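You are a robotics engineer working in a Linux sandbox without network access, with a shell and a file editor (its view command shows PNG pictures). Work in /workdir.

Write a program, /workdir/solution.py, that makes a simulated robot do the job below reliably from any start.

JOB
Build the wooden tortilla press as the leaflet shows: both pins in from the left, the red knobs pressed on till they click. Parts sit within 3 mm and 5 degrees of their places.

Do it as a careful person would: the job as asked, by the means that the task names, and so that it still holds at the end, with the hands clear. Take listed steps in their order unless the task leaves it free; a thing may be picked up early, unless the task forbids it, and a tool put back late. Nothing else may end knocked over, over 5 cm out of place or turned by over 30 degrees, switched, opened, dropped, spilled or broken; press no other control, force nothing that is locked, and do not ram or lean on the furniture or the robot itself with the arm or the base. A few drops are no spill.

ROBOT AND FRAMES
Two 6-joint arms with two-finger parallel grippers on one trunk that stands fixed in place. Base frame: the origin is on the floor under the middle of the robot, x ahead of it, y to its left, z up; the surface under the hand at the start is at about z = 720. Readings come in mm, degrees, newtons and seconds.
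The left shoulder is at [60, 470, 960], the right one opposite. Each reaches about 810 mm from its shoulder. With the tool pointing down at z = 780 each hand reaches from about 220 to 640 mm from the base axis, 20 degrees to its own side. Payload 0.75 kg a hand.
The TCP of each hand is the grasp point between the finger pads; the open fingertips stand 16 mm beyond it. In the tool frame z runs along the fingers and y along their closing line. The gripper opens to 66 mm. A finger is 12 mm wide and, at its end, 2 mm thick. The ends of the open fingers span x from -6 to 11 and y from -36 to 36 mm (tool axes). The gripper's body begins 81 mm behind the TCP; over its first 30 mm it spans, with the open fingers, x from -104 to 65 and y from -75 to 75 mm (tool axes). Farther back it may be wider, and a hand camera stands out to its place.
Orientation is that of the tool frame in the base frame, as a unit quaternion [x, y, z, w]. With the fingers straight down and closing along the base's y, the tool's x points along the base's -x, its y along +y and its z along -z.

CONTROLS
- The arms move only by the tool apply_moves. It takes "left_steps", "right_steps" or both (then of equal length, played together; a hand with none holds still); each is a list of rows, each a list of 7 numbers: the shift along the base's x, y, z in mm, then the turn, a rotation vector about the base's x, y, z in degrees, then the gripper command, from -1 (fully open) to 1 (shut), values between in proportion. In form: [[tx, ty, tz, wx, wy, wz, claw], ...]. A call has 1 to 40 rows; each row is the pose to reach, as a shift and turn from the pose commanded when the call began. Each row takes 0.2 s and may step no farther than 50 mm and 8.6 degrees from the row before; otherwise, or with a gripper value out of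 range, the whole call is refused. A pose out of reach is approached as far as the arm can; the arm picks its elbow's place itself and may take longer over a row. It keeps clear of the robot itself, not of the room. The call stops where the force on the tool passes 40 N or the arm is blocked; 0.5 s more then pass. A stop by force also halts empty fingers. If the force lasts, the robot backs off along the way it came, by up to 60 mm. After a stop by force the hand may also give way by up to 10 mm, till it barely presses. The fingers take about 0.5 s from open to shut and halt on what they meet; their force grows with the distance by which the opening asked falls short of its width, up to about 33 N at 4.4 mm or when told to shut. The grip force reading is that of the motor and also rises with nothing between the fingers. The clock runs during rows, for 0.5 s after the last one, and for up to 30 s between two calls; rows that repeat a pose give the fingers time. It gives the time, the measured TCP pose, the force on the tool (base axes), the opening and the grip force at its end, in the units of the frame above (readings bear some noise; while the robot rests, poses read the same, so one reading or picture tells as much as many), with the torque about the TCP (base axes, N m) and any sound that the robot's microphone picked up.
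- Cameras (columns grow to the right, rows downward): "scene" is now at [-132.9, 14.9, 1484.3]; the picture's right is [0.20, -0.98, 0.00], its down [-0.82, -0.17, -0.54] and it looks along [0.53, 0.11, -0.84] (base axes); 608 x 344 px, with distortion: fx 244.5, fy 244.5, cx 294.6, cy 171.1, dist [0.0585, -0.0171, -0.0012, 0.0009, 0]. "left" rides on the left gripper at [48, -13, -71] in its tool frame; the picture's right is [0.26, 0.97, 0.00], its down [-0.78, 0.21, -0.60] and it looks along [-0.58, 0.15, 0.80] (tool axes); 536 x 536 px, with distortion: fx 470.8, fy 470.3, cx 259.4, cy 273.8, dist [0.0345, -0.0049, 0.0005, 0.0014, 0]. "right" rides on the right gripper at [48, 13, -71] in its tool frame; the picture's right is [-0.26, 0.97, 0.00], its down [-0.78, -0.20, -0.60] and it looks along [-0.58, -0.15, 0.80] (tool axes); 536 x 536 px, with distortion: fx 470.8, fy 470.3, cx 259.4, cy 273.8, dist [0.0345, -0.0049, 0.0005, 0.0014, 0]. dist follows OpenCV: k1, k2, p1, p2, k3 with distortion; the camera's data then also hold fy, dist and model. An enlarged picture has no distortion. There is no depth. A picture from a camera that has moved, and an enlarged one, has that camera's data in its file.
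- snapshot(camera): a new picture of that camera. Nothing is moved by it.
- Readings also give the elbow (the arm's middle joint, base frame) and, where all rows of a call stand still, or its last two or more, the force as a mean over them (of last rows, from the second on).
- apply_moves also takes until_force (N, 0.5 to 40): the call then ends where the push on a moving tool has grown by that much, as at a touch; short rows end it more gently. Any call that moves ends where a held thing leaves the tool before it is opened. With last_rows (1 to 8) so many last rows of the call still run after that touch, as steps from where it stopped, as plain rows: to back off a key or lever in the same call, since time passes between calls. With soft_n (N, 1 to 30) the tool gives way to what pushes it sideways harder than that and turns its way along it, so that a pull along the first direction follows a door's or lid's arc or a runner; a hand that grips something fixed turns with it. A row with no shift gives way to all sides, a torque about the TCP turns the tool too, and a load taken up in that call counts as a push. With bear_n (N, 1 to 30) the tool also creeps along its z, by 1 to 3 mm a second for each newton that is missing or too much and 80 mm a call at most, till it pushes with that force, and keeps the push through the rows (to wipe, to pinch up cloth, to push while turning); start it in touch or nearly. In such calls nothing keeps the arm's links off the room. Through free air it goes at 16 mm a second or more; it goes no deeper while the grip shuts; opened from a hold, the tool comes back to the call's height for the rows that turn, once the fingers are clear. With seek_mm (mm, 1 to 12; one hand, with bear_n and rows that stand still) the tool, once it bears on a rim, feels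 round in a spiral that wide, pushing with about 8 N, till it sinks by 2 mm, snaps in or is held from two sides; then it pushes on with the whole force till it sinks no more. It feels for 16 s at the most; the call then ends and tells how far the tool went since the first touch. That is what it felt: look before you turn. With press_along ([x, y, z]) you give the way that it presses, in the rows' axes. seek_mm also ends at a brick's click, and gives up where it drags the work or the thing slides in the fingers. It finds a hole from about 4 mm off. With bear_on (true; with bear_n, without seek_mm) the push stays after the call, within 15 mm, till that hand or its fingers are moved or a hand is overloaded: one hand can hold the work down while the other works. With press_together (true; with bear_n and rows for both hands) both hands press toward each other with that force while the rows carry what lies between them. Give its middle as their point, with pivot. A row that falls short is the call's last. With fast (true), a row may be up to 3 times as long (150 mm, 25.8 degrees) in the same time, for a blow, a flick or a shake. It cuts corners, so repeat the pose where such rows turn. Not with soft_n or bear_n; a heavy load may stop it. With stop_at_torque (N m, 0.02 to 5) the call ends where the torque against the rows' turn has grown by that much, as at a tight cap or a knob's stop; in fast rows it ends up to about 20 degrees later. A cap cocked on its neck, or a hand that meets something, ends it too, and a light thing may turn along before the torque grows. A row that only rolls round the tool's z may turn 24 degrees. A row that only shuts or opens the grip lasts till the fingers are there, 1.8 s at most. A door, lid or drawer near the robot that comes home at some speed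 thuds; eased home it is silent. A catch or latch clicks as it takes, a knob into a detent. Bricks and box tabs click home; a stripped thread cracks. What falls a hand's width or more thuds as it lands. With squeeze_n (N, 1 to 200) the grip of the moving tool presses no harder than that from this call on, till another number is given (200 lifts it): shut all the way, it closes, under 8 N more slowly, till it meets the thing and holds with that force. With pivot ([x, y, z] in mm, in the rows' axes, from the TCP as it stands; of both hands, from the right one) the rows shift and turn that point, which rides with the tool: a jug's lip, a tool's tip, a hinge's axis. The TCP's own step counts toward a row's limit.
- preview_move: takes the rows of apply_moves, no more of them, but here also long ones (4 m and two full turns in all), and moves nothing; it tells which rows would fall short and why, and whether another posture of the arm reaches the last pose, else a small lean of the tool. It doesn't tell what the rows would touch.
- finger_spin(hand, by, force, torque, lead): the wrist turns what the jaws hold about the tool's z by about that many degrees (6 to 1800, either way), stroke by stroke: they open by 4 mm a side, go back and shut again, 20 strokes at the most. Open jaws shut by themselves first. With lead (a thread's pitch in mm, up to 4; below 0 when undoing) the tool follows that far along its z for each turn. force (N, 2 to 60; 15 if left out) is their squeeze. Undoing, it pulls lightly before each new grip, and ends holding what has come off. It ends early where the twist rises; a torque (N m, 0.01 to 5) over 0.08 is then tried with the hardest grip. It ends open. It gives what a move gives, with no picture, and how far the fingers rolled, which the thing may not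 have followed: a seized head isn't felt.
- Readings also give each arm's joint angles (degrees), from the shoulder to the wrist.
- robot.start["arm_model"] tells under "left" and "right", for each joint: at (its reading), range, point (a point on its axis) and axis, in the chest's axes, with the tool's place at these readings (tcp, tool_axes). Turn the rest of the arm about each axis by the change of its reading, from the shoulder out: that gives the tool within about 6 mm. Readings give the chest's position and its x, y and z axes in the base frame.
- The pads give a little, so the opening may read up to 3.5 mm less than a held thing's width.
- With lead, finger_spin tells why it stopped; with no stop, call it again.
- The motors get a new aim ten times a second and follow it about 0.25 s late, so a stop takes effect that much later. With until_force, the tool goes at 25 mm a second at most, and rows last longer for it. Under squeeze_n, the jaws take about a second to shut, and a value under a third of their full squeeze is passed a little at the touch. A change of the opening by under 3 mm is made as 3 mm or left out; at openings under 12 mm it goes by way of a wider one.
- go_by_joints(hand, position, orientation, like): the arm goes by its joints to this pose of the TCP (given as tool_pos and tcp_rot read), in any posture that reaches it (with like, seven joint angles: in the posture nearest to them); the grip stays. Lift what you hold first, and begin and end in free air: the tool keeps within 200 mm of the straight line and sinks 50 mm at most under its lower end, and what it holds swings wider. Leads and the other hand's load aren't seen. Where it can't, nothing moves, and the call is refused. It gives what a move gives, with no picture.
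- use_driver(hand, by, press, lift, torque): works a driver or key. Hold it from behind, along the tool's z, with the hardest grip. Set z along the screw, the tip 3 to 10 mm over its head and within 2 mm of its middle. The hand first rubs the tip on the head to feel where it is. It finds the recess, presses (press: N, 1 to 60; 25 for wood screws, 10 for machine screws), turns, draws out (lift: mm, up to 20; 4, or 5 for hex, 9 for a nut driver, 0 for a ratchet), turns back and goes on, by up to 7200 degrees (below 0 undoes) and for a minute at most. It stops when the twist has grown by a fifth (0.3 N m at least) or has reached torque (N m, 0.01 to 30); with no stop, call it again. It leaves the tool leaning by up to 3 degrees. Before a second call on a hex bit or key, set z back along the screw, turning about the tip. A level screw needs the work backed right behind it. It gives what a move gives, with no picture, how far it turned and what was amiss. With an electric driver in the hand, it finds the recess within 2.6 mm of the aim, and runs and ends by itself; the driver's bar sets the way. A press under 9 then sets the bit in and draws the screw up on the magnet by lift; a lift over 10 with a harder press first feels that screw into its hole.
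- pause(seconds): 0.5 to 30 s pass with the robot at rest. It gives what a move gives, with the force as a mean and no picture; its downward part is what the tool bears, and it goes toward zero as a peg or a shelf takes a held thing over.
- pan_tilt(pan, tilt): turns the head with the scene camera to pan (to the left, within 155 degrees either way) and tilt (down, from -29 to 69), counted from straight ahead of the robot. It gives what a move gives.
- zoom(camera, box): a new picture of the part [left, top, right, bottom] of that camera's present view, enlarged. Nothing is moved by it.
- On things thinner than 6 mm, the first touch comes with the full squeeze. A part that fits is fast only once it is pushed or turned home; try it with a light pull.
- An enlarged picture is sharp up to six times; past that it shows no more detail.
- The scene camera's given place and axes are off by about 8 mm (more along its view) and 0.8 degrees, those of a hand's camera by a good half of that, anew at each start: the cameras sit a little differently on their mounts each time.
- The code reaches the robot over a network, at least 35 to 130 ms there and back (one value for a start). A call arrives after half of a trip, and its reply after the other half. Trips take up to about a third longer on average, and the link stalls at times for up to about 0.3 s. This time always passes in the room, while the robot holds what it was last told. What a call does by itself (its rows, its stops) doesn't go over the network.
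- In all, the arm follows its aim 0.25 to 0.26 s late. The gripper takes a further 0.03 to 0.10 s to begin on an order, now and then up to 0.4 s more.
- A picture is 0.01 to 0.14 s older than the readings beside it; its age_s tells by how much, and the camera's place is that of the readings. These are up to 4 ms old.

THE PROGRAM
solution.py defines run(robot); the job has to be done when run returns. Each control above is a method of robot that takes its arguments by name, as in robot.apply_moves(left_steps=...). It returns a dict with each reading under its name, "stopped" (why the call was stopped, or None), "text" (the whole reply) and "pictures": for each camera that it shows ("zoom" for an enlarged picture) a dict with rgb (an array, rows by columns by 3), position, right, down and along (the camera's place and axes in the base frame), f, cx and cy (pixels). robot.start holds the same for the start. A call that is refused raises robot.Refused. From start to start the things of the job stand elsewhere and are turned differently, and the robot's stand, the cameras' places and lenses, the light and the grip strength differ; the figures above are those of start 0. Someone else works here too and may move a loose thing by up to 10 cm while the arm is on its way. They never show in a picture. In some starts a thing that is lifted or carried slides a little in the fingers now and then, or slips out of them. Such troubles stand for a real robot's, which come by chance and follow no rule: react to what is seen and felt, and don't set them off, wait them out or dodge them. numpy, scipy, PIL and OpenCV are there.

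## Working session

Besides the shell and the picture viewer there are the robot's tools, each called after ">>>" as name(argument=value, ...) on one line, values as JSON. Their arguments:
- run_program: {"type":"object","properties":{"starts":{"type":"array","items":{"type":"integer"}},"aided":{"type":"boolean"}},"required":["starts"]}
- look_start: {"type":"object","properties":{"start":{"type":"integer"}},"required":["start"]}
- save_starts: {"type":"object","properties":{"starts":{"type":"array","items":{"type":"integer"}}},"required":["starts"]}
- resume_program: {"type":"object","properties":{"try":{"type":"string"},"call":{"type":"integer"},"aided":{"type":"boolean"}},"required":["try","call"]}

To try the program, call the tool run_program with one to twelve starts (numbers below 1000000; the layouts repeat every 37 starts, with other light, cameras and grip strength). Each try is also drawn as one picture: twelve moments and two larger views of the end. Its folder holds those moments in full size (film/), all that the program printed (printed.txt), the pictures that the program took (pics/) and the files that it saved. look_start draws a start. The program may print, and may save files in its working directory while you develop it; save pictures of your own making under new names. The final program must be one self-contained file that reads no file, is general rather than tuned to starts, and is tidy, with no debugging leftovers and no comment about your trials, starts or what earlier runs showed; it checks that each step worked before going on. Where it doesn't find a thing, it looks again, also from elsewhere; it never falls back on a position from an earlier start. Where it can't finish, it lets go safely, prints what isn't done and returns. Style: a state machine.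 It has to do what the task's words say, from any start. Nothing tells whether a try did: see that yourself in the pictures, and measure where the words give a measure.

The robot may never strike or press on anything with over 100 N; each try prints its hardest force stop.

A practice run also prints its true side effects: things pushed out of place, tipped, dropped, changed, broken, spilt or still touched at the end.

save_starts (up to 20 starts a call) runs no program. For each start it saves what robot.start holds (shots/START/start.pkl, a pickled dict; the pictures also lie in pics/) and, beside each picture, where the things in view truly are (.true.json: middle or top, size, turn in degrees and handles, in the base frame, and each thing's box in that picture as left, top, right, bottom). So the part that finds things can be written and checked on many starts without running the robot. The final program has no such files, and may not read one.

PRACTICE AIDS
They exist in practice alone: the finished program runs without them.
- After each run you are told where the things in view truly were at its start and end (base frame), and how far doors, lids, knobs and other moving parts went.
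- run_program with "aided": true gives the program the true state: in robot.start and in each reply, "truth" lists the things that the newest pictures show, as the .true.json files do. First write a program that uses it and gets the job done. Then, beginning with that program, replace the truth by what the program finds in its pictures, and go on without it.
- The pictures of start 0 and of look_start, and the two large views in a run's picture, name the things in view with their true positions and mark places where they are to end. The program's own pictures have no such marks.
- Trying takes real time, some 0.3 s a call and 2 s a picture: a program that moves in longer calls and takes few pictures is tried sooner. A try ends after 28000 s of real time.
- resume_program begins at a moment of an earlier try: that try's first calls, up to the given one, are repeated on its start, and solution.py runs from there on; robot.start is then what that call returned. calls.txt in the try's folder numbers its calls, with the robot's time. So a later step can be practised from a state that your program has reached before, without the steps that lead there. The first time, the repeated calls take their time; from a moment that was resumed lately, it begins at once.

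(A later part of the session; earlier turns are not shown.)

```bash
cd /workdir; cat src/a_geometry.py src/c_vision.py
```

```text
"""Builds the wooden tortilla press.

Every part has an edge model that is fitted to the pictures of the head and hand cameras. One Kalman filter
holds the poses of the parts together with the errors of the arms and cameras, so each picture also calibrates
the robot. The far end of the base is beyond a square grasp, so the base is drawn out of its brackets for the
work and slid home afterwards. The job itself is the state machine in the class Job.

Lengths are in mm, angles in degrees, and poses are 4 x 4 matrices.
"""
import enum
import functools
import itertools
from typing import NamedTuple

import cv2
import numpy as np
from scipy.spatial.transform import Rotation

# ------------------------------------------------------------------------------------------------ poses

X, Y, Z = AXES = np.eye(3)
DEGREE = np.pi / 180


def pose(at=(0, 0, 0), turn=(0, 0, 0)):
    """The pose with this origin and this rotation vector."""
    T = np.eye(4)
    T[:3, :3] = cv2.Rodrigues(np.asarray(turn, float) * DEGREE)[0]
    T[:3, 3] = at
    return T


def turned(*turns):
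    """The rotation made of these rotation vectors, each in the axes that the ones before it leave."""
    T = np.eye(4)
    for turn in turns:
        T = T @ pose(turn=turn)
    return T


def inv(T):
    back = np.eye(4)
    back[:3, :3] = T[:3, :3].T
    back[:3, 3] = -T[:3, 3] @ T[:3, :3]
    return back


def carry(T, points):
    return np.asarray(points, float) @ T[:3, :3].T + T[:3, 3]


def shifted(T, by):
    moved = T.copy()
    moved[:3, 3] += by
    return moved


def turn_of(T):
    return Rotation.from_matrix(T[:3, :3]).as_rotvec() / DEGREE


def length(v):
    return np.sqrt(np.sum(np.square(v), axis=-1))


def unit(v):
    return v / (length(v)[..., None] + 1e-12)


def apart(A, B):
    """Distance and angle between two poses."""
    return length(A[:3, 3] - B[:3, 3]), length(turn_of(inv(A) @ B))


def blend(A, B, share):
    T = A @ pose(turn=share * turn_of(inv(A) @ B))
    T[:3, 3] += share * (B[:3, 3] - A[:3, 3])
    return T


def twist_map(T):
    """Maps a small shift and turn in the axes of T to a twist (mm, rad) about the world's origin."""
    R = T[:3, :3]
    return np.block([[R, np.cross(T[:3, 3], R.T).T * DEGREE], [np.zeros((3, 3)), R * DEGREE]])


# ------------------------------------------------------------------------------------------------ arm kinematics

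SIDES = {"left": 1, "right": -1}
UPPER_ARM, ELBOW_SET, FOREARM, HAND = 305.9, 78.77, 300.0, 199.7
JOINT_LOW = np.array([-175, -104, 2, -175, -105, -175])
JOINT_HIGH = np.array([175, 70, 178, 175, 126, 175])
FLANGE = pose(turn=90 * Y)


def shoulder(side):
    return np.array([60.0, 470.0 * side, 960.0])


def links(side, q):
    """The frames of the six joints, the joints' axes and the tool's pose."""
    steps = ((shoulder(side), -side * Z, q[0]), (0 * X, Y, q[1] - ELBOW_SET), (UPPER_ARM * X, Y, q[2] + ELBOW_SET - 90),
             (FOREARM * X, -side * X, q[3]), (0 * X, Y, q[4]), (0 * X, -side * X, q[5]))
    T, frames, axes = np.eye(4), [], []
    for at, axis, angle in steps:
        T = T @ pose(at, axis * angle)
        frames.append(T)
        axes.append(T[:3, :3] @ axis)
    return np.array(frames), np.array(axes), T @ pose(HAND * X) @ FLANGE


def forward(side, q):
    return links(side, q)[2]


def jacobian(side, q, point):
    """The shift (mm) of a point that rides on the tool, and the tool's turn, for each degree of each joint."""
    frames, axes, _ = links(side, q)
    return np.vstack([np.cross(axes, point - frames[:, :3, 3]).T * DEGREE, axes.T])


def wrist_reach(side, T):
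    return length(T[:3, 3] - HAND * T[:3, 2] - shoulder(side))


def inverse(side, T, like=None):
    """Joint angles for a tool pose, with the wrist bent down or as in `like`; None if it is out of reach."""
    wrist = T[:3, 3] - HAND * T[:3, 2] - shoulder(side)
    span = length(wrist)
    if not 100 < span < UPPER_ARM + FOREARM - 0.01:
        return None
    heading = np.arctan2(wrist[1], wrist[0]) / DEGREE
    rise = (np.arcsin(wrist[2] / span) + np.arccos((UPPER_ARM**2 + span**2 - FOREARM**2) / (2 * UPPER_ARM * span))) / DEGREE
    bend = 180 - np.arccos((UPPER_ARM**2 + FOREARM**2 - span**2) / (2 * UPPER_ARM * FOREARM)) / DEGREE
    M = turned(heading * Z, (bend - rise) * Y)[:3, :3].T @ T[:3, :3] @ FLANGE[:3, :3].T
    roll, pitch, spin = np.array([np.arctan2(M[1, 0], -M[2, 0]), np.arccos(np.clip(M[0, 0], -1, 1)),
                                  np.arctan2(M[0, 1], M[0, 2])]) / DEGREE
    q = np.array([-side * heading, ELBOW_SET - rise, 90 - ELBOW_SET + bend, -side * roll, pitch, -side * spin])
    if like is None:
        return q
    postures = [q, q * [1, 1, 1, 1, -1, 1] + [0, 0, 0, 180, 0, 180]]
    return min((like + (p - like + 180) % 360 - 180 for p in postures), key=lambda p: np.abs(p - like).sum())


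def pointing(heading, lean, roll=0):
    """The tool's rotation with the fingers leaning from straight down toward a heading."""
    return turned(heading * Z, (180 - lean) * Y, roll * Z)


# ------------------------------------------------------------------------------------------------ pictures

def picture_pose(picture):
    T = np.eye(4)
    T[:3, :3] = Rotation.from_matrix(np.array([picture[key] for key in ("right", "down", "along")], float).T).as_matrix()
    T[:3, 3] = picture["position"]
    return T


def band(value, low, high, soft):
    return np.clip(np.minimum(value - low, high - value) / soft + 0.5, 0, 1)


class View:
    """An undistorted picture; `pose` is the best estimate of where its camera stood."""

    def __init__(self, picture, camera):
        self.camera, self.pose = camera, picture_pose(picture)
        self.rgb = np.asarray(picture["rgb"], np.uint8)
        self.focus, self.centre = picture["f"], np.array([picture["cx"], picture["cy"]])
        self.size = np.array(self.rgb.shape[1::-1])
        self.tone = cv2.GaussianBlur(np.sqrt(self.rgb.astype(np.float32) / 255 + 0.02), (0, 0), 0.7)
        self.maps = {}

    def project(self, points):
        local = carry(inv(self.pose), points)
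        return local[..., :2] / np.maximum(local[..., 2:], 1.0) * self.focus + self.centre

    def inside(self, pixels, border=4):
        return np.all((pixels > border) & (pixels < self.size - 1 - border), axis=-1)

    def normals(self, points, tangents):
        along = self.project(points + 0.1 * tangents) - self.project(points)
        return unit(along[:, ::-1] * (-1, 1))

    def scale(self, point):
        """Pixels to the mm at a point."""
        return self.focus / max(carry(inv(self.pose), point)[2], 20.0)

    def slopes(self, points, normals):
        """How far the points' pixels move along their normals for each part of a twist of the points."""
        local = carry(inv(self.pose), points)
        push = np.c_[normals, -np.sum(normals * local[:, :2], axis=1) / local[:, 2]] * (self.focus / local[:, 2:])
        push = push @ self.pose[:3, :3].T
        return np.hstack([push, np.cross(points, push)])

    def edges(self, pixels, normals, ridges, reach):
        """How far along each normal the best edge or drawn line lies, and how much it is to be trusted."""
        steps = np.arange(-np.ceil(reach) - 2, np.ceil(reach) + 2.01, 0.5)
        profile = 0
        for aside in (-1.5, 0, 1.5):
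            at = pixels[:, None] + steps[:, None] * normals[:, None] + aside * (normals[:, ::-1] * (1, -1))[:, None]
            profile = profile + cv2.remap(self.tone, at.astype(np.float32), None, cv2.INTER_LINEAR, borderMode=cv2.BORDER_REPLICATE) / 3
        strength = length(profile[:, 4:-2] - profile[:, 2:-4])
        strength[ridges] = (profile[ridges, 6:] + profile[ridges, :-6] - 2 * profile[ridges, 3:-3]).mean(axis=2).clip(min=0)
        steps = steps[4:-4]
        before, here, after = strength[:, :-2], strength[:, 1:-1], strength[:, 2:]
        merit = np.sqrt(here) * (here >= before) * (here >= after) * np.exp(-0.5 * (steps / reach) ** 2)
        rows, best = np.arange(len(pixels)), merit.argmax(axis=1)
        before, here, after = before[rows, best], here[rows, best], after[rows, best]
        offsets = steps[best] + np.clip(0.25 * (before - after) / np.minimum(before - 2 * here + after, -1e-9), -0.5, 0.5)
        return offsets, (merit[rows, best] > 0) * here**4 / (here**4 + 0.014**4)

    def outlines(self, pixels, normals, shrink):
        """Between 0 and 1: whether an edge of the right direction passes within a few pixels of the shrunk picture."""
        level = int(np.clip(np.round(-2 * np.log2(shrink)), 0, 5))
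        shrink = 2 ** (-level / 2)
        if level not in self.maps:
            tone = cv2.GaussianBlur(cv2.resize(self.tone, None, fx=shrink, fy=shrink, interpolation=cv2.INTER_AREA), (0, 0), 1.0)
            gx, gy = cv2.Sobel(tone, -1, 1, 0) / 8, cv2.Sobel(tone, -1, 0, 1) / 8
            xx, xy, yy = (gx * gx).sum(axis=2), (gx * gy).sum(axis=2), (gy * gy).sum(axis=2)
            self.maps[level] = np.array([
                cv2.GaussianBlur(((xx * np.cos(a) ** 2 + xy * np.sin(2 * a) + yy * np.sin(a) ** 2) / (xx + yy + 1e-4)) ** 4, (0, 0), 1.0)
                for a in np.arange(12) * np.pi / 12], np.float32)
        table = self.maps[level]
        turn = np.rint(np.arctan2(normals[..., 1], normals[..., 0]) * 12 / np.pi).astype(int) % 12
        column, row = np.moveaxis(((pixels + 0.5) * shrink).astype(int), -1, 0)
        return table[turn, row.clip(0, table.shape[1] - 1), column.clip(0, table.shape[2] - 1)]

    def colours(self, pixels, colour):
        """Between 0 and 1: whether the pixels have the named colour."""
        if colour not in self.maps:
            hue, saturation, value = cv2.split(cv2.cvtColor(cv2.GaussianBlur(self.rgb.astype(np.float32) / 255, (0, 0), 1.0), cv2.COLOR_RGB2HSV))
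            hue = (hue + 180) % 360 - 180
            self.maps[colour] = {
                "brown": lambda: band(hue, 16, 31, 4) * band(saturation, 0.36, 2, 0.1) * band(value, 0.12, 2, 0.06),
                "maroon": lambda: band(hue, -10, 18.5, 4) * band(saturation, 0.33, 2, 0.1) * band(value, 0.06, 0.8, 0.06),
                "red": lambda: band(hue, -20, 12, 6) * band(saturation, 0.5, 2, 0.1) * band(value, 0.25, 2, 0.1),
                "pale": lambda: band(hue, 27, 65, 6) * band(saturation, 0.12, 2, 0.06),
                "green": lambda: band(hue, 85, 160, 10) * band(saturation, 0.3, 2, 0.1),
                "dark": lambda: band(value / np.percentile(value, 75), -1, 0.66, 0.12) * band(saturation, -1, 0.55, 0.1),
                "black": lambda: band(value, -1, 0.3, 0.1)}[colour]()
        column, row = np.moveaxis((pixels + 0.5).astype(int), -1, 0)
        return self.maps[colour][row.clip(0, self.size[1] - 1), column.clip(0, self.size[0] - 1)]

    def align(self, points, normals, doubt):
        """The small rigid motion, within the covariance `doubt` about their middle, that lays the samples best on edges."""
        middle, every = points.mean(axis=0), max(1, len(points) // 220)
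        points, normals = points[::every], normals[::every]
        slopes = self.slopes(points, normals) @ twist_map(pose(middle))
        metric, prior, random = slopes.T @ slopes / len(points), np.linalg.inv(doubt), np.random.default_rng(0)
        count = int(np.clip(40 * np.sqrt(np.linalg.det(np.eye(6) + doubt @ metric / 4)), 200, 12000))
        guesses = np.vstack([np.zeros(6), random.multivariate_normal(np.zeros(6), 1.7 * doubt, count)])
        for shrink, scatter in ((0.35 if count > 3000 else 0.5, 3.5), (0.5, 2.0), (0.7, 1.2), (1.0, 0.7), (1.0, 0.7)):
            merit = -0.002 * np.sum(guesses @ prior * guesses, axis=1)
            for part in np.array_split(np.arange(len(guesses)), len(guesses) // 1000 + 1):
                pixels = self.project(points + guesses[part, None, :3] + np.cross(guesses[part, None, 3:] * DEGREE, points - middle))
                merit[part] += np.mean(self.inside(pixels, 0) * (self.outlines(pixels, normals, shrink) - 0.15), axis=1)
            best = guesses[np.argsort(-merit)[:max(6, len(guesses) // 60)]]
            near = np.linalg.inv(prior + metric / scatter**2 * 3)
            guesses = np.vstack([best, best.repeat(40, axis=0) + random.multivariate_normal(np.zeros(6), (near + near.T) / 2, 40 * len(best))])
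        return pose(middle + best[0, :3], best[0, 3:]) @ pose(-middle)


# ------------------------------------------------------------------------------------------------ what is believed

def spread(shift, turn):
    """Standard deviations of a pose, each of the two parts given as one number or three."""
    return np.r_[np.broadcast_to(shift, 3), np.broadcast_to(turn, 3)].astype(float)


class Body:
    """A frame that rides on a parent frame, with a shape or without. Its six errors are in its own axes."""

    errors = 6

    def __init__(self, kind=None, parent=None, local=np.eye(4)):
        self.kind, self.parent, self.local, self.slot = kind, parent, local, None
        self.known = True

    @property
    def pose(self):
        return self.local if self.parent is None else self.parent.pose @ self.local

    @property
    def at(self):
        return self.pose[:3, 3]

    def motion(self, size):
        """The twist that each of the filter's errors gives this frame."""
        G = np.zeros((6, size)) if self.parent is None else self.parent.motion(size)
        if self.slot is not None:
            G[:, self.slot] = twist_map(self.pose)
        return G

    def nudge(self, by):
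        self.local = self.local @ pose(by[:3], by[3:])

    @property
    def middle(self):
        return carry(self.pose, SHAPES[self.kind].middle)

    @property
    def root(self):
        return self if self.parent is None else self.parent.root

    def rides_on(self, other):
        return self is other or (self.parent is not None and self.parent.rides_on(other))


class Linkage(Body):
    """The tool's pose by an arm's joints, whose errors are the joints' offsets, their sag and the shoulder's place."""

    errors = 12
    SPREAD = np.array([1.5, 1.5, 1.5, 2.2, 2.2, 2.2, 0.8, 0.8, 0.8, 2, 2, 2])

    def __init__(self, side):
        super().__init__()
        self.side, self.local, self.q, self.cached = side, np.zeros(12), np.zeros(6), (None, None)

    def solve(self, q):
        """The true tool pose at these readings, and its twist for each error."""
        frames, axes, tool = links(self.side, q)
        loads = np.cross(tool[:3, 3] - frames[:, :3, 3], -Z)
        bends = np.zeros((6, 9))
        bends[:, :6] = np.eye(6)
        bends[[1, 2, 4], [6, 7, 8]] = np.sum(loads * axes, axis=1)[[1, 2, 4]] / (500, 300, 150)
        frames, axes, tool = links(self.side, q + bends @ self.local[:9])
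        twists = np.vstack([np.cross(frames[:, :3, 3], axes).T, axes.T]) * DEGREE
        return shifted(tool, self.local[9:]), np.hstack([twists @ bends, np.eye(6, 3)])

    def solved(self):
        key = self.q.tobytes() + self.local.tobytes()
        if key != self.cached[0]:
            self.cached = (key, self.solve(self.q))
        return self.cached[1]

    @property
    def pose(self):
        return self.solved()[0]

    def motion(self, size):
        G = np.zeros((6, size))
        G[:, self.slot] = self.solved()[1]
        return G

    def nudge(self, by):
        self.local = self.local + by


class Belief:
    """A Kalman filter over the errors of all bodies, updated with the edges found in pictures."""

    def __init__(self):
        self.bodies, self.cov = [], np.zeros((0, 0))

    def add(self, body, deviations=None):
        self.bodies.append(body)
        if deviations is not None:
            body.slot = slice(len(self.cov), len(self.cov) + body.errors)
            self.cov = np.pad(self.cov, (0, body.errors))
            self.loosen(body, deviations)
        return body

    def loosen(self, body, deviations, frame=None):
        """Adds to the doubt about a body, in its own axes or in those of a frame."""
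        root = np.diag(deviations) if frame is None else np.linalg.solve(twist_map(body.pose), twist_map(frame) * deviations)
        self.cov[body.slot, body.slot] += root @ root.T

    def fade(self, body, share, deviations):
        """Keeps only a share of what is known about an error that wanders about zero."""
        body.local = blend(np.eye(4), body.local, share)
        self.cov[body.slot] *= share
        self.cov[:, body.slot] *= share
        self.loosen(body, deviations * np.sqrt(1 - share**2))

    def put(self, body, parent, T, deviations, frame=None):
        """Starts afresh with a body, at the pose T and riding on the parent."""
        body.parent, body.local, body.known = parent, inv(parent.pose) @ T, True
        self.cov[body.slot], self.cov[:, body.slot] = 0, 0
        self.loosen(body, deviations, frame)

    def save(self):
        return [(body.parent, body.local, body.known) for body in self.bodies], self.cov.copy()

    def restore(self, saved):
        for body, state in zip(self.bodies, saved[0]):
            body.parent, body.local, body.known = state
        self.cov = saved[1].copy()

    def doubt(self, body, other, point):
        """Covariance of the shift (mm) of a point of a body, and of its turn (degrees), against another body."""
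        G = np.linalg.solve(twist_map(pose(point)), body.motion(len(self.cov)) - other.motion(len(self.cov)))
        return G @ self.cov @ G.T

    def solids(self, without=()):
        return [body for body in self.bodies if body.kind and body.known and body not in without]

    def hidden(self, view, points):
        """Which points other bodies hide in a view. The robot's parts are modelled roughly and get a margin."""
        hidden = np.zeros(len(points), bool)
        for body in self.solids():
            back = inv(body.pose)
            margin = {"finger": 1.0, "knuckle": 1.5, "left": 3.0, "right": 3.0, "forearm": 5.0}.get(body.kind, 0.0)
            eye = carry(back, view.pose[:3, 3])
            if not margin or SHAPES[body.kind].gap(eye[None]) > margin:
                hidden |= SHAPES[body.kind].hides(eye, carry(back, points), margin)
        return hidden

    def visible(self, view, bodies):
        """For each body the indices of the edge samples that the view should show."""
        facing = {}
        for body in bodies:
            if body.kind == "finger" and body.parent is not view.camera.parent:
                continue
            points, chosen = SHAPES[body.kind].contour(carry(inv(body.pose), view.pose[:3, 3]))
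            points = carry(body.pose, points)
            chosen = np.flatnonzero(chosen & view.inside(view.project(points)) & (carry(inv(view.pose), points)[:, 2] > 30))
            facing[body] = (chosen, points[chosen])
        if not facing:
            return {}
        hidden = self.hidden(view, np.vstack([points for _, points in facing.values()]))
        hidden = dict(zip(facing, np.split(hidden, np.cumsum([len(chosen) for chosen, _ in facing.values()])[:-1])))
        shown = {body: chosen if body.kind == "finger" else chosen[~hidden[body]] for body, (chosen, _) in facing.items()}
        return {body: chosen for body, chosen in shown.items() if len(chosen) >= 6}

    @staticmethod
    def samples(view, body, chosen):
        shape, T = SHAPES[body.kind], body.pose
        points = carry(T, shape.contour(carry(inv(T), view.pose[:3, 3]))[0][chosen])
        return points, view.project(points), view.normals(points, shape.tangents[chosen] @ T[:3, :3].T)

    def rough_alignment(self, view, shown, scope):
        """A coarse match of the whole picture; what rides in a hand or is much in doubt is matched by itself."""
        groups, motions = {}, {}
        for body in shown:
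            leader = body
            while leader.parent is not None and (leader.slot is None or np.diag(self.cov)[leader.slot].max() < 2):
                leader = leader.parent
            if body.kind != "finger":
                groups.setdefault(leader, []).append(body)
        for group in groups.values():
            points, _, normals = map(np.vstack, zip(*(self.samples(view, body, shown[body]) for body in group)))
            doubt = self.doubt(max(group, key=lambda body: len(shown[body])), view.camera, points.mean(axis=0))
            motions.update(dict.fromkeys(group, view.align(points, normals, scope**2 * doubt + np.diag(spread(0.6, 0.2) ** 2))))
        return motions

    def evidence(self, view, body, chosen, reach, motion=None):
        """The information that a view holds on a body's twist against the camera, and the share of edges found."""
        points, pixels, normals = self.samples(view, body, chosen)
        shape, middle = SHAPES[body.kind], points.mean(axis=0)
        start = pixels if motion is None else view.project(carry(motion, points))
        offsets, trust = view.edges(start, normals, shape.ridges[chosen], reach)
        scale = view.scale(middle)
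        noise = np.hypot(0.6, 0.15 * scale)
        weights = trust / (1 + (offsets / max(reach / 3, noise)) ** 2) ** 2 * min(1.0, shape.step * scale / 4) / noise**2
        slopes = view.slopes(points, normals)
        information = slopes.T @ (slopes * weights[:, None])
        pull = slopes.T @ (weights * (offsets + np.sum((start - pixels) * normals, axis=1)))
        # However many samples there are, the model and the lens allow only so much precision.
        floor = twist_map(pose(middle)) * spread(0.12, 0.12 / DEGREE / max(length(points - middle).mean(), 5))
        temper = np.linalg.inv(np.eye(6) + information @ floor @ floor.T)
        return temper @ information, temper @ pull, np.mean(trust * (np.abs(offsets) < 1.2 * noise + 0.4))

    def fit(self, views, bodies, scopes=(1.0,)):
        """Fits all errors to the views, after coarse matches within these shares of the doubt.

        Gives, for each view and body, the count of samples and the share of them that was found.
        """
        size = len(self.cov)
        prior, moved = np.linalg.inv(self.cov), np.zeros(size)
        shown, found = {}, {}
        for turn, reach in enumerate((4, 5, 4) * len(scopes) + (3, 2.5, 2, 2)):
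            information, pull, found = prior.copy(), -prior @ moved, {}
            scope = scopes[turn // 3] if turn % 3 == 0 and turn // 3 < len(scopes) else 0
            for view in views:
                view.pose = view.camera.pose
                if turn == 0 or turn % 3 == 1:
                    shown[view] = self.visible(view, bodies)
                motions = self.rough_alignment(view, shown[view], scope) if scope else {}
                for body, chosen in shown[view].items():
                    local, drive, share = self.evidence(view, body, chosen, reach, motions.get(body))
                    G = body.motion(size) - view.camera.motion(size)
                    information += G.T @ local @ G
                    pull += G.T @ drive
                    found[view, body] = (len(chosen), share)
            step = np.linalg.solve(information, pull)
            moved += step
            for body in self.bodies:
                if body.slot is not None:
                    body.nudge(step[body.slot])
        cov = np.linalg.inv(information)
        self.cov = (cov + cov.T) / 2
        for view in views:
            view.pose = view.camera.pose
        return found
```

```bash
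cd /workdir; cat src/d_search.py src/z_dev.py; cat dev/x4.py dev/cfg.py dev/fresh.sh dev/res.sh dev/sol.py dev/ed.py dev/stash.sh dev/build.sh; ls runs; ls /tmp/heavy
```

```text
# ------------------------------------------------------------------------------------------------ searching for a thing

def grid(low, high, step):
    lines = [np.linspace(a, b, int(round((b - a) / step)) + 1) for a, b in zip(low, high)]
    return np.stack(np.meshgrid(*lines, indexing="ij"), axis=-1).reshape(-1, len(low))


PATCHES = {
    "block": {"brown": grid((-12, -7, 4), (12, 7, 40), 12)},
    "post": {"brown": grid((-12, -11, 4), (12, 11, 76), 18)},
    "bar": {"maroon": grid((-47, -11, 0), (47, 11, 0), 11)},
    "lid": {"pale": grid((-88, -76, 12), (58, 76, 12), 36)},
    "lever": {"pale": grid((-108, -6, 0), (40, 6, 0), 12), "green": grid((56, -6, 0), (108, 6, 0), 12)},
    "base": {"pale": grid((-110, -75, -4), (110, 75, -4), 40), "red": grid((-120, -52, -13.6), (-120, 52, -13.6), 13)},
    "pin": {"dark": grid((-5, 3, -5), (5, 11, 5), 5)},
    "knob": {"red": grid((-5, -15, -5), (5, -4, 5), 5)},
    "finger": {"black": grid((-1, 3, -20), (7, 3, 10), 5)}}


class Search:
    """Rates guesses at a body's pose by the edges and colours in some views; what others hide counts for nothing."""

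    CELL = 4

    def __init__(self, belief, views, without, coarse):
        self.views, self.coarse = views, coarse
        self.depths = {view: self.depth_map(belief, view, without) for view in views}

    def depth_map(self, belief, view, without):
        columns, rows = (np.arange(self.CELL / 2, size + self.CELL, self.CELL) for size in view.size)
        pixels = np.stack(np.meshgrid(columns, rows), axis=-1)
        rays = unit(np.c_[(pixels.reshape(-1, 2) - view.centre) / view.focus, np.ones(len(rows) * len(columns))])
        depth = np.full(len(rays), np.inf)
        for body in belief.solids(without):
            if body.kind != "board":
                camera = inv(body.pose) @ view.pose
                depth = np.minimum(depth, SHAPES[body.kind].cast(camera[:3, 3], rays @ camera[:3, :3].T))
        return cv2.erode(depth.reshape(len(rows), len(columns)).astype(np.float32), np.ones((2, 2)))

    def shows(self, view, points):
        pixels = view.project(points)
        column, row = np.moveaxis((pixels.clip(0, view.size - 1) / self.CELL).astype(int), -1, 0)
        return pixels, view.inside(pixels) & (length(points - view.pose[:3, 3]) < self.depths[view][row, column] + 8)

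    def tinted(self, kind, points):
        """Which points could lie inside a thing of this kind, by their colour in the views that show them."""
        support, doubt = np.zeros(len(points)), np.zeros(len(points))
        for view in self.views:
            pixels, shown = self.shows(view, points)
            match = np.max([view.colours(pixels + aside, colour) for colour in PATCHES[kind] for aside in grid((-4, -4), (4, 4), 4)], axis=0)
            support, doubt = support + shown * match, doubt + shown * (1 - match)
        return (support > 0.5) & (doubt < 0.5 * support)

    def rate(self, kind, T, shifts):
        """For the pose T moved by each shift: the evidence for it, and how many views' worth of it is in sight."""
        shape, merit, seen = SHAPES[kind], np.zeros(len(shifts)), np.zeros(len(shifts))
        cells = np.floor((shifts - shifts.min(axis=0)) / 60)
        for cell in np.unique(cells, axis=0):
            group = np.flatnonzero((cells == cell).all(axis=1))
            middle = shifts[group].mean(axis=0)
            here, aside = shifted(T, middle), (shifts[group] - middle)[:, None]
            for view in self.views:
                eye = carry(inv(here), view.pose[:3, 3])
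                points, chosen = shape.contour(eye)
                chosen = np.flatnonzero(chosen)
                chosen = chosen[::max(1, len(chosen) // 90)]
                chosen = chosen[~shape.hides(eye, points[chosen])]
                if not len(chosen):
                    continue
                points = carry(here, points[chosen])
                normals = view.normals(points, shape.tangents[chosen] @ here[:3, :3].T)
                pixels, shown = self.shows(view, points + aside)
                outline = view.outlines(pixels, normals, 1.5 / (self.coarse * view.scale(points.mean(axis=0))))
                merit[group] += np.mean(shown * (outline - 0.25), axis=1)
                seen[group] += shown.mean(axis=1)
                for colour, patch in PATCHES[kind].items():
                    pixels, shown = self.shows(view, carry(here, patch) + aside)
                    merit[group] += np.mean(shown * (view.colours(pixels, colour) - 0.7), axis=1) / len(PATCHES[kind])
        return merit, seen

    def weigh(self, body, share):
        """The same for a fitted body, with the share of its edges that the fit has found."""
        merit, seen = (value[0] for value in self.rate(body.kind, body.pose, np.zeros((1, 3))))
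        return merit + (share - 0.6) * seen, seen


# ---- development harness (not part of the final program)
import json as _json, pickle as _pickle, sys as _sys, types as _types, time as _time, os as _os
np.set_printoptions(precision=1, suppress=True, linewidth=170)
_DEV = dict(n=0, looks=0, log=None, t=0.0, job=None, truth=None, cpu=_time.process_time())

def _say(*a):
    if _DEV.get('out') is None: _DEV['out'] = open('dev.txt', 'w')
    print('%4d %5.0f' % (_DEV['n'], _DEV['t']), *a, file=_DEV['out'], flush=True)

def _register():
    m = _types.ModuleType('sol'); m.__dict__.update(globals()); _sys.modules['sol'] = m
    for k, v in list(globals().items()):
        if isinstance(v, type) and v.__module__ in (globals().get('__name__'), 'builtins') and k[0].isupper(): v.__module__ = 'sol'

Rig.__getstate__ = lambda s: {k: v for k, v in s.__dict__.items() if k != 'robot'}
View.__getstate__ = lambda s: {k: v for k, v in s.__dict__.items() if k not in ('maps', 'tone', 'rgb')} | {'png': cv2.imencode('.png', s.rgb)[1]}
def _setview(s, d):
    s.__dict__.update(d); s.rgb = cv2.imdecode(d['png'], 1); s.maps = {}
    s.tone = cv2.GaussianBlur(np.sqrt(s.rgb.astype(np.float32) / 255 + 0.02), (0, 0), 0.7)
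View.__setstate__ = _setview
def _dump(name, what):
    _os.makedirs('st', exist_ok=True)
    with open('st/%s.pkl' % name, 'wb') as f: _pickle.dump(what, f)

_call = Rig.call
def _logged_call(s, name, **k):
    before = {a.name: a.q.tolist() for a in s.arms}
    r = _call(s, name, **k)
    _DEV['n'] += 1; _DEV['t'] = r.get('t', _DEV['t'])
    if r.get('truth'): _DEV['truth'] = r['truth']
    if _DEV['log'] is None: _DEV['log'] = open('log.jsonl', 'w')
    d = {a: b for a, b in r.items() if a not in ('pictures', 'text', 'arm_model', 'truth')}
    d.update(n=_DEV['n'], name=name, args=k if name != 'apply_moves' else {a: (len(b) if a.endswith('steps') else b) for a, b in k.items()}, before=before,
             arms={a.name: dict(q=a.q, cmd=getattr(a, 'command', None), sense=a.sense, lead=a.lead, aim=a.aim, true=a.pose, held=a.held.kind if a.held else None) for a in s.arms})
    _DEV['log'].write(_json.dumps(d, default=lambda x: x.tolist()) + '\n'); _DEV['log'].flush()
    if r['stopped']: _say('STOP', r['stopped'][:150])
    for line in r['text'].split('\n'):
        if any(w in line.lower() for w in ('sound', 'heard', 'click', 'thud')): _say('SOUND', line[:150])
    return r
Rig.call = _logged_call

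def _overlay(b, v, bodies):
    im = v.rgb.copy()
    for body, ch in b.visible(v, bodies).items():
        for u in b.samples(v, body, ch)[1]:
            cv2.circle(im, (int(round(u[0] * 16)), int(round(u[1] * 16))), 11, (0, 255, 255) if body.kind in ('finger', 'knob', 'bar', 'block', 'post') else (0, 0, 255), -1, cv2.LINE_AA, 4)
    return im

def _montage(name, ims):
    _os.makedirs('ov', exist_ok=True)
    h = max(i.shape[0] for i in ims)
    cv2.imwrite('ov/%s.jpg' % name, np.hstack([np.pad(i, ((0, h - i.shape[0]), (0, 0), (0, 0))) for i in ims])[:, :, ::-1], [cv2.IMWRITE_JPEG_QUALITY, 92])

_look = Rig.look
def _logged_look(s, views, bodies, *a, **k):
    _DEV['looks'] += 1; tag = '%04d_%03d' % (_DEV['n'], _DEV['looks'])
    _dump('look' + tag, (_DEV['job'], views, bodies, a, k, _DEV['truth']))
    before = {arm: arm.pose for arm in s.arms}; t = _time.process_time()
    r = _look(s, views, bodies, *a, **k)
    _say('look', tag, ' '.join('%s %.2f' % (b.kind, x) for b, x in r.items()), '|', ' '.join('%s %.1f/%.1f' % (arm.name[0], *apart(T, arm.pose)) for arm, T in before.items()), 'cpu %.1f' % (_time.process_time() - t))
    _montage(tag, [_overlay(s.belief, v, [b for b in bodies if b.known]) for v in views])
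    return r
Rig.look = _logged_look

# ---- dev wrapper
_CFG = dict(stop=None, resume=None)
def _rel(job, body):
    T = inv(job.base.pose) @ body.pose
    return '%s %s' % (T[:3, 3], turn_of(T))
def _wrap(cls, name, after=None):
    f = getattr(cls, name)
    def g(s, *a, **k):
        n0 = _DEV['n']
        try: r = f(s, *a, **k)
        except Trouble as e:
            _say('  !', name, e); raise
        if after: after(s, r, n0, *a, **k)
        return r
    setattr(cls, name, g)
def _sd(job, body, other, point): return np.sqrt(np.diag(job.belief.doubt(body, other, point)))
def _after_watch(s, r, n0, moved):
    arm = s.arm; part = arm.held; nose = carry(part.pose, MATINGS[part.kind].nose)
    _say('  watch', r, 'nose', carry(inv(s.seat(s.step)), nose) - MATINGS[part.kind].nose, 'ang %.1f' % s.misfit(s.step, part)[2], 'sd', _sd(s, part, s.base, nose), 'F', arm.force, 'gap', arm.gap)
_wrap(Job, 'watch', _after_watch)
_wrap(Job, 'look_at_base', lambda s, r, n0, *a: _say('  base', s.base.local[:3, 3], turn_of(s.base.local), 'ends', s.bench.base_ends.round(1).tolist()))
_wrap(Job, 'plan', lambda s, r, n0, parts: _say('  plan', r[0].kind, r[0].middle, r[1].arm.name, 'cost %.1f+%.1f' % (r[1].cost, r[1].grasp.cost), 'z', r[1].tool[:3, 2].round(2).tolist(), 'open', r[1].opening, 'tip', carry(r[1].grasp.pose, FINGERTIP)))
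_wrap(Job, 'release', lambda s, r, n0, st, part, parent: _say('  released', _rel(s, part)))
_wrap(Rig, 'settle', lambda s, r, n0, arm, T, nose=FINGERTIP, *a, **k: _say('  settle', arm.name[0], _DEV['n'] - n0, 'calls miss', carry(T, nose) - carry(arm.pose, nose), 'ang %.1f' % apart(T, arm.pose)[1], 'F', arm.force))
_wrap(Rig, 'press', lambda s, r, n0, goals, *a, **k: _say('  press', _DEV['n'] - n0, 'calls', *('%s miss %s F %s' % (arm.name[0], carry(T, nose) - carry(arm.pose, nose), arm.force) for arm, (T, nose, _) in goals.items())))
_wrap(Rig, 'grip', lambda s, r, n0, arm, opening: _say('  grip', arm.name[0], opening, '->', arm.gap))
_wrap(Rig, 'travel', lambda s, r, n0, arm, T: _say('  travel', arm.name[0], carry(arm.pose, FINGERTIP), 'miss %.1f %.1f' % apart(T, arm.pose), 'q', arm.q.round(0)))
class _Stop(BaseException): pass
_NAMES = dict(block='hinge block', post='lever post', lid='press lid', bar='pressure bar', lever='press lever', pin='steel pin', knob='red knob', base='press base')
def _truth(s, every):
    things = _DEV['truth']['things'] if isinstance(_DEV['truth'], dict) else _DEV['truth']
    out = []
    for part in [s.base, *list(s.placed.values())[0 if every else -2:]]:
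        same = [np.array(t.get('centre', (0, 0, 0))) - part.middle for t in things if t['name'] == _NAMES[part.kind]]
        if same and min(map(length, same)) < 25: out.append('%s %s' % (part.kind, min(same, key=length)))
    _say('  truth-belief', *out)
def _state(name):
    f = getattr(Job, name)
    def g(s):
        _say('=====', name, s.step.name, s.attempts.get((s.state, s.step)), 'cpu %.0f' % _time.process_time())
        if name in ('next_step', 'true_up', 'report'):
            for step, part in list(s.placed.items())[-1 if name == 'next_step' else 0:]:
                _say('  placed', step.name, _rel(s, part), 'misfit', np.array(s.misfit(step, part)))
        if name in ('next_step', 'return_base', 'report') and _DEV['truth']: _truth(s, name != 'next_step')
        _dump('state%04d_%s' % (_DEV['n'], name), s)
        if _CFG['stop'] and _CFG['stop'](s, name): raise _Stop
        try: return f(s)
        except Trouble as e:
            _say('  TROUBLE', e); raise
        except Exception:
            import traceback; _say('  TROUBLE crash', traceback.format_exc()); raise
    setattr(Job, name, g)
for _n in 'survey draw_base next_step pick set_aside mate push_home let_go return_base true_up report'.split(): _state(_n)
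def run(robot):
    _register()
    if _CFG['resume']:
        job = _pickle.load(open(_CFG['resume'], 'rb')); job.rig.robot = robot
        new = {s.name: s for s in STEPS}; job.step = new[job.step.name]; job.attempts = {}
        job.placed = {new[s.name]: p for s, p in job.placed.items()}; job.clicked = {new[s.name] for s in job.clicked}
        _DEV['n'] = int(_os.path.basename(_CFG['resume'])[5:9])
        if _CFG.get('fix'): _CFG['fix'](job)
    else: job = Job(robot)
    _DEV['job'] = job
    try: job.run()
    except _Stop: _say('stopped by request')
    except Exception:
        import traceback; _say(traceback.format_exc()); raise
_CFG['stop'] = lambda s, name: s.attempts.get((s.state, s.step), 0) > 4 and name not in ('next_step','return_base')
#!/bin/bash
cd /workdir; echo "_CFG['stop'] = lambda s, name: s.attempts.get((s.state, s.step), 0) > 4 and name not in ('next_step','return_base')" > dev/cfg.py; dev/build.sh dev/x4.py dev/cfg.py
#!/bin/bash
# res.sh RUN CALL_STATE [stop-expression] [fix-body]
cd /workdir; r=$1; [[ $r == *_* ]] && d=$(printf %03d ${r%_*})_start${r#*_} || d=$(printf %03d $r)_*; f=$(ls /workdir/runs/$d/st/state$2*.pkl | head -1); echo $f
cat > dev/cfg.py <<EOT
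_CFG['stop'] = lambda s, name: (s.attempts.get((s.state, s.step), 0) > 3 and name not in ('next_step', 'return_base')) or (${3:-False})
_CFG['resume'] = '$f'
def _fix(job):
    ${4:-pass}
_CFG['fix'] = _fix
EOT
dev/build.sh dev/x4.py dev/cfg.py
"loads the sections of the solution as one module"
import glob,sys,json,cv2,pickle,os,time
_src=''.join(open(f).read() for f in sorted(glob.glob('/workdir/src/[a-y]_*.py')))
if '\nclass Job' not in _src: _src+='\nclass Job: pass\n'
_dev=open('/workdir/src/z_dev.py').read();_src+=_dev[:_dev.index('_call = Rig.call')]+_dev[_dev.index('def _overlay'):_dev.index('def _montage')]
open('/tmp/_sol.py','w').write(_src)
exec(compile(_src,'/tmp/_sol.py','exec'),globals())
np.set_printoptions(precision=2,suppress=True,linewidth=170)
overlay=_overlay
def load_pic(f):
    j=json.load(open(f[:-4]+'.json'));im=cv2.imread(f)[:,:,::-1].copy()
    if 'dist' in j: im=cv2.undistort(im,np.array([[j['f'],0,j['cx']],[0,j.get('fy',j['f']),j['cy']],[0,0,1]]),np.array(j['dist'],float),None,np.array([[j['f'],0,j['cx']],[0,j['f'],j['cy']],[0,0,1]]))
    j['rgb']=im;return j
def save(f,ims,cols=None):
    if not isinstance(ims,list): ims=[ims]
    cols=cols or len(ims);h=max(i.shape[0] for i in ims);w=max(i.shape[1] for i in ims)
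    M=np.zeros((h*((len(ims)+cols-1)//cols),w*cols,3),np.uint8)
    for k,i in enumerate(ims): M[k//cols*h:k//cols*h+i.shape[0],k%cols*w:k%cols*w+i.shape[1]]=i
    cv2.imwrite(f,M[:,:,::-1])
def dots(im,uv,c=(0,0,255)):
    for u in uv: cv2.circle(im,(int(round(u[0]*16)),int(round(u[1]*16))),12,c,-1,cv2.LINE_AA,4)
def rundir(n): return glob.glob('/workdir/runs/%03d_%s'%(int(str(n).split('_')[0]),'start'+str(n).split('_')[1] if '_' in str(n) else '*'))[0]
def heavy(n): return '/tmp/heavy/'+os.path.basename(rundir(n))
def dumps(n,tag): return sorted(glob.glob(rundir(n)+'/st/*%s.pkl'%tag)+glob.glob(heavy(n)+'/st/*%s.pkl'%tag),key=os.path.basename)
def state(n,tag): return pickle.load(open(dumps(n,tag)[0],'rb'))
def log(n): return [json.loads(l) for l in open(rundir(n)+'/log.jsonl')]
SHAPES['heap']=SHAPES['shirt']
def sub(f,a,b):
    f='/workdir/src/'+f;s=open(f).read(); assert s.count(a)==1,(f,a,s.count(a)); open(f,'w').write(s.replace(a,b))
def cut(f,a,b,new):
    f='/workdir/src/'+f;s=open(f).read(); assert s.count(a)==1,(f,a,s.count(a)); i=s.index(a); j=s.index(b,i) if b else len(s); open(f,'w').write(s[:i]+new+s[j:])
#!/bin/bash
# moves the heavy look dumps and overlays out of /workdir
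for d in /workdir/runs/*_start*; do n=$(basename $d); mkdir -p /tmp/heavy/$n/st
  ls $d/st/look* >/dev/null 2>&1 && mv $d/st/look* /tmp/heavy/$n/st/
  [ -d $d/ov ] && [ ! -L $d/ov ] && { rm -rf /tmp/heavy/$n/ov; mv $d/ov /tmp/heavy/$n/; }
  [ -d $d/pics ] && [ ! -L $d/pics ] && { rm -rf /tmp/heavy/$n/pics; mv $d/pics /tmp/heavy/$n/; }
done; du -sh /workdir
#!/bin/bash
# build.sh extra.py : sections + harness + an experiment
cd /workdir; cat src/[a-y]_*.py src/z_dev.py "$@" > solution.py; python3 -m py_compile solution.py && wc -l solution.py
002_start1
003_start1
004_start1
005_start1
006_start12
007_start2
008_start1
009_start1
010_start1
011_start1
012_start1
013_start1
014_start1
015_start1
016_start1
017_start1
018_start1
019_start1
020_start1
021_start1
022_start1
023_start1
024_start1
025_start1
026_start2
026_start3
027_start0
027_start10
027_start11
027_start12
027_start2
027_start3
027_start4
027_start5
027_start6
027_start7
027_start8
027_start9
028_start10
028_start5
029_start0
029_start10
029_start11
029_start12
029_start13
029_start18
029_start2
029_start3
029_start5
029_start6
030_start0
030_start11
030_start12
030_start18
030_start2
030_start3
030_start43
030_start44
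030_start47
030_start5
030_start52
030_start53
031_start11
032_start11
032_start13
032_start14
032_start17
032_start19
032_start37
032_start39
032_start41
032_start42
032_start49
032_start8
032_start9
033_start15
033_start3
033_start44
033_start45
033_start47
033_start51
033_start53
033_start56
033_start76
033_start78
033_start79
033_start86
034_start44
034_start45
034_start53
034_start78
034_start79
002_start1
003_start1
004_start1
005_start1
006_start12
007_start2
008_start1
009_start1
010_start1
011_start1
012_start1
013_start1
014_start1
015_start1
016_start1
017_start1
018_start1
019_start1
020_start1
021_start1
022_start1
023_start1
024_start1
025_start1
026_start2
026_start3
027_start0
027_start10
027_start11
027_start12
027_start2
027_start3
027_start4
027_start5
027_start6
027_start7
027_start8
027_start9
028_start10
028_start5
029_start0
029_start10
029_start11
029_start12
029_start13
029_start18
029_start2
029_start3
029_start5
029_start6
030_start0
030_start11
030_start12
030_start18
030_start2
030_start3
030_start43
030_start44
030_start47
030_start5
030_start52
030_start53
031_start11
032_start11
032_start13
032_start14
032_start17
032_start19
032_start37
032_start39
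032_start41
032_start42
032_start49
032_start8
032_start9
033_start15
033_start3
033_start44
033_start45
033_start47
033_start51
033_start53
033_start56
033_start76
033_start78
033_start79
033_start86
034_start44
034_start45
034_start53
034_start78
034_start79
```

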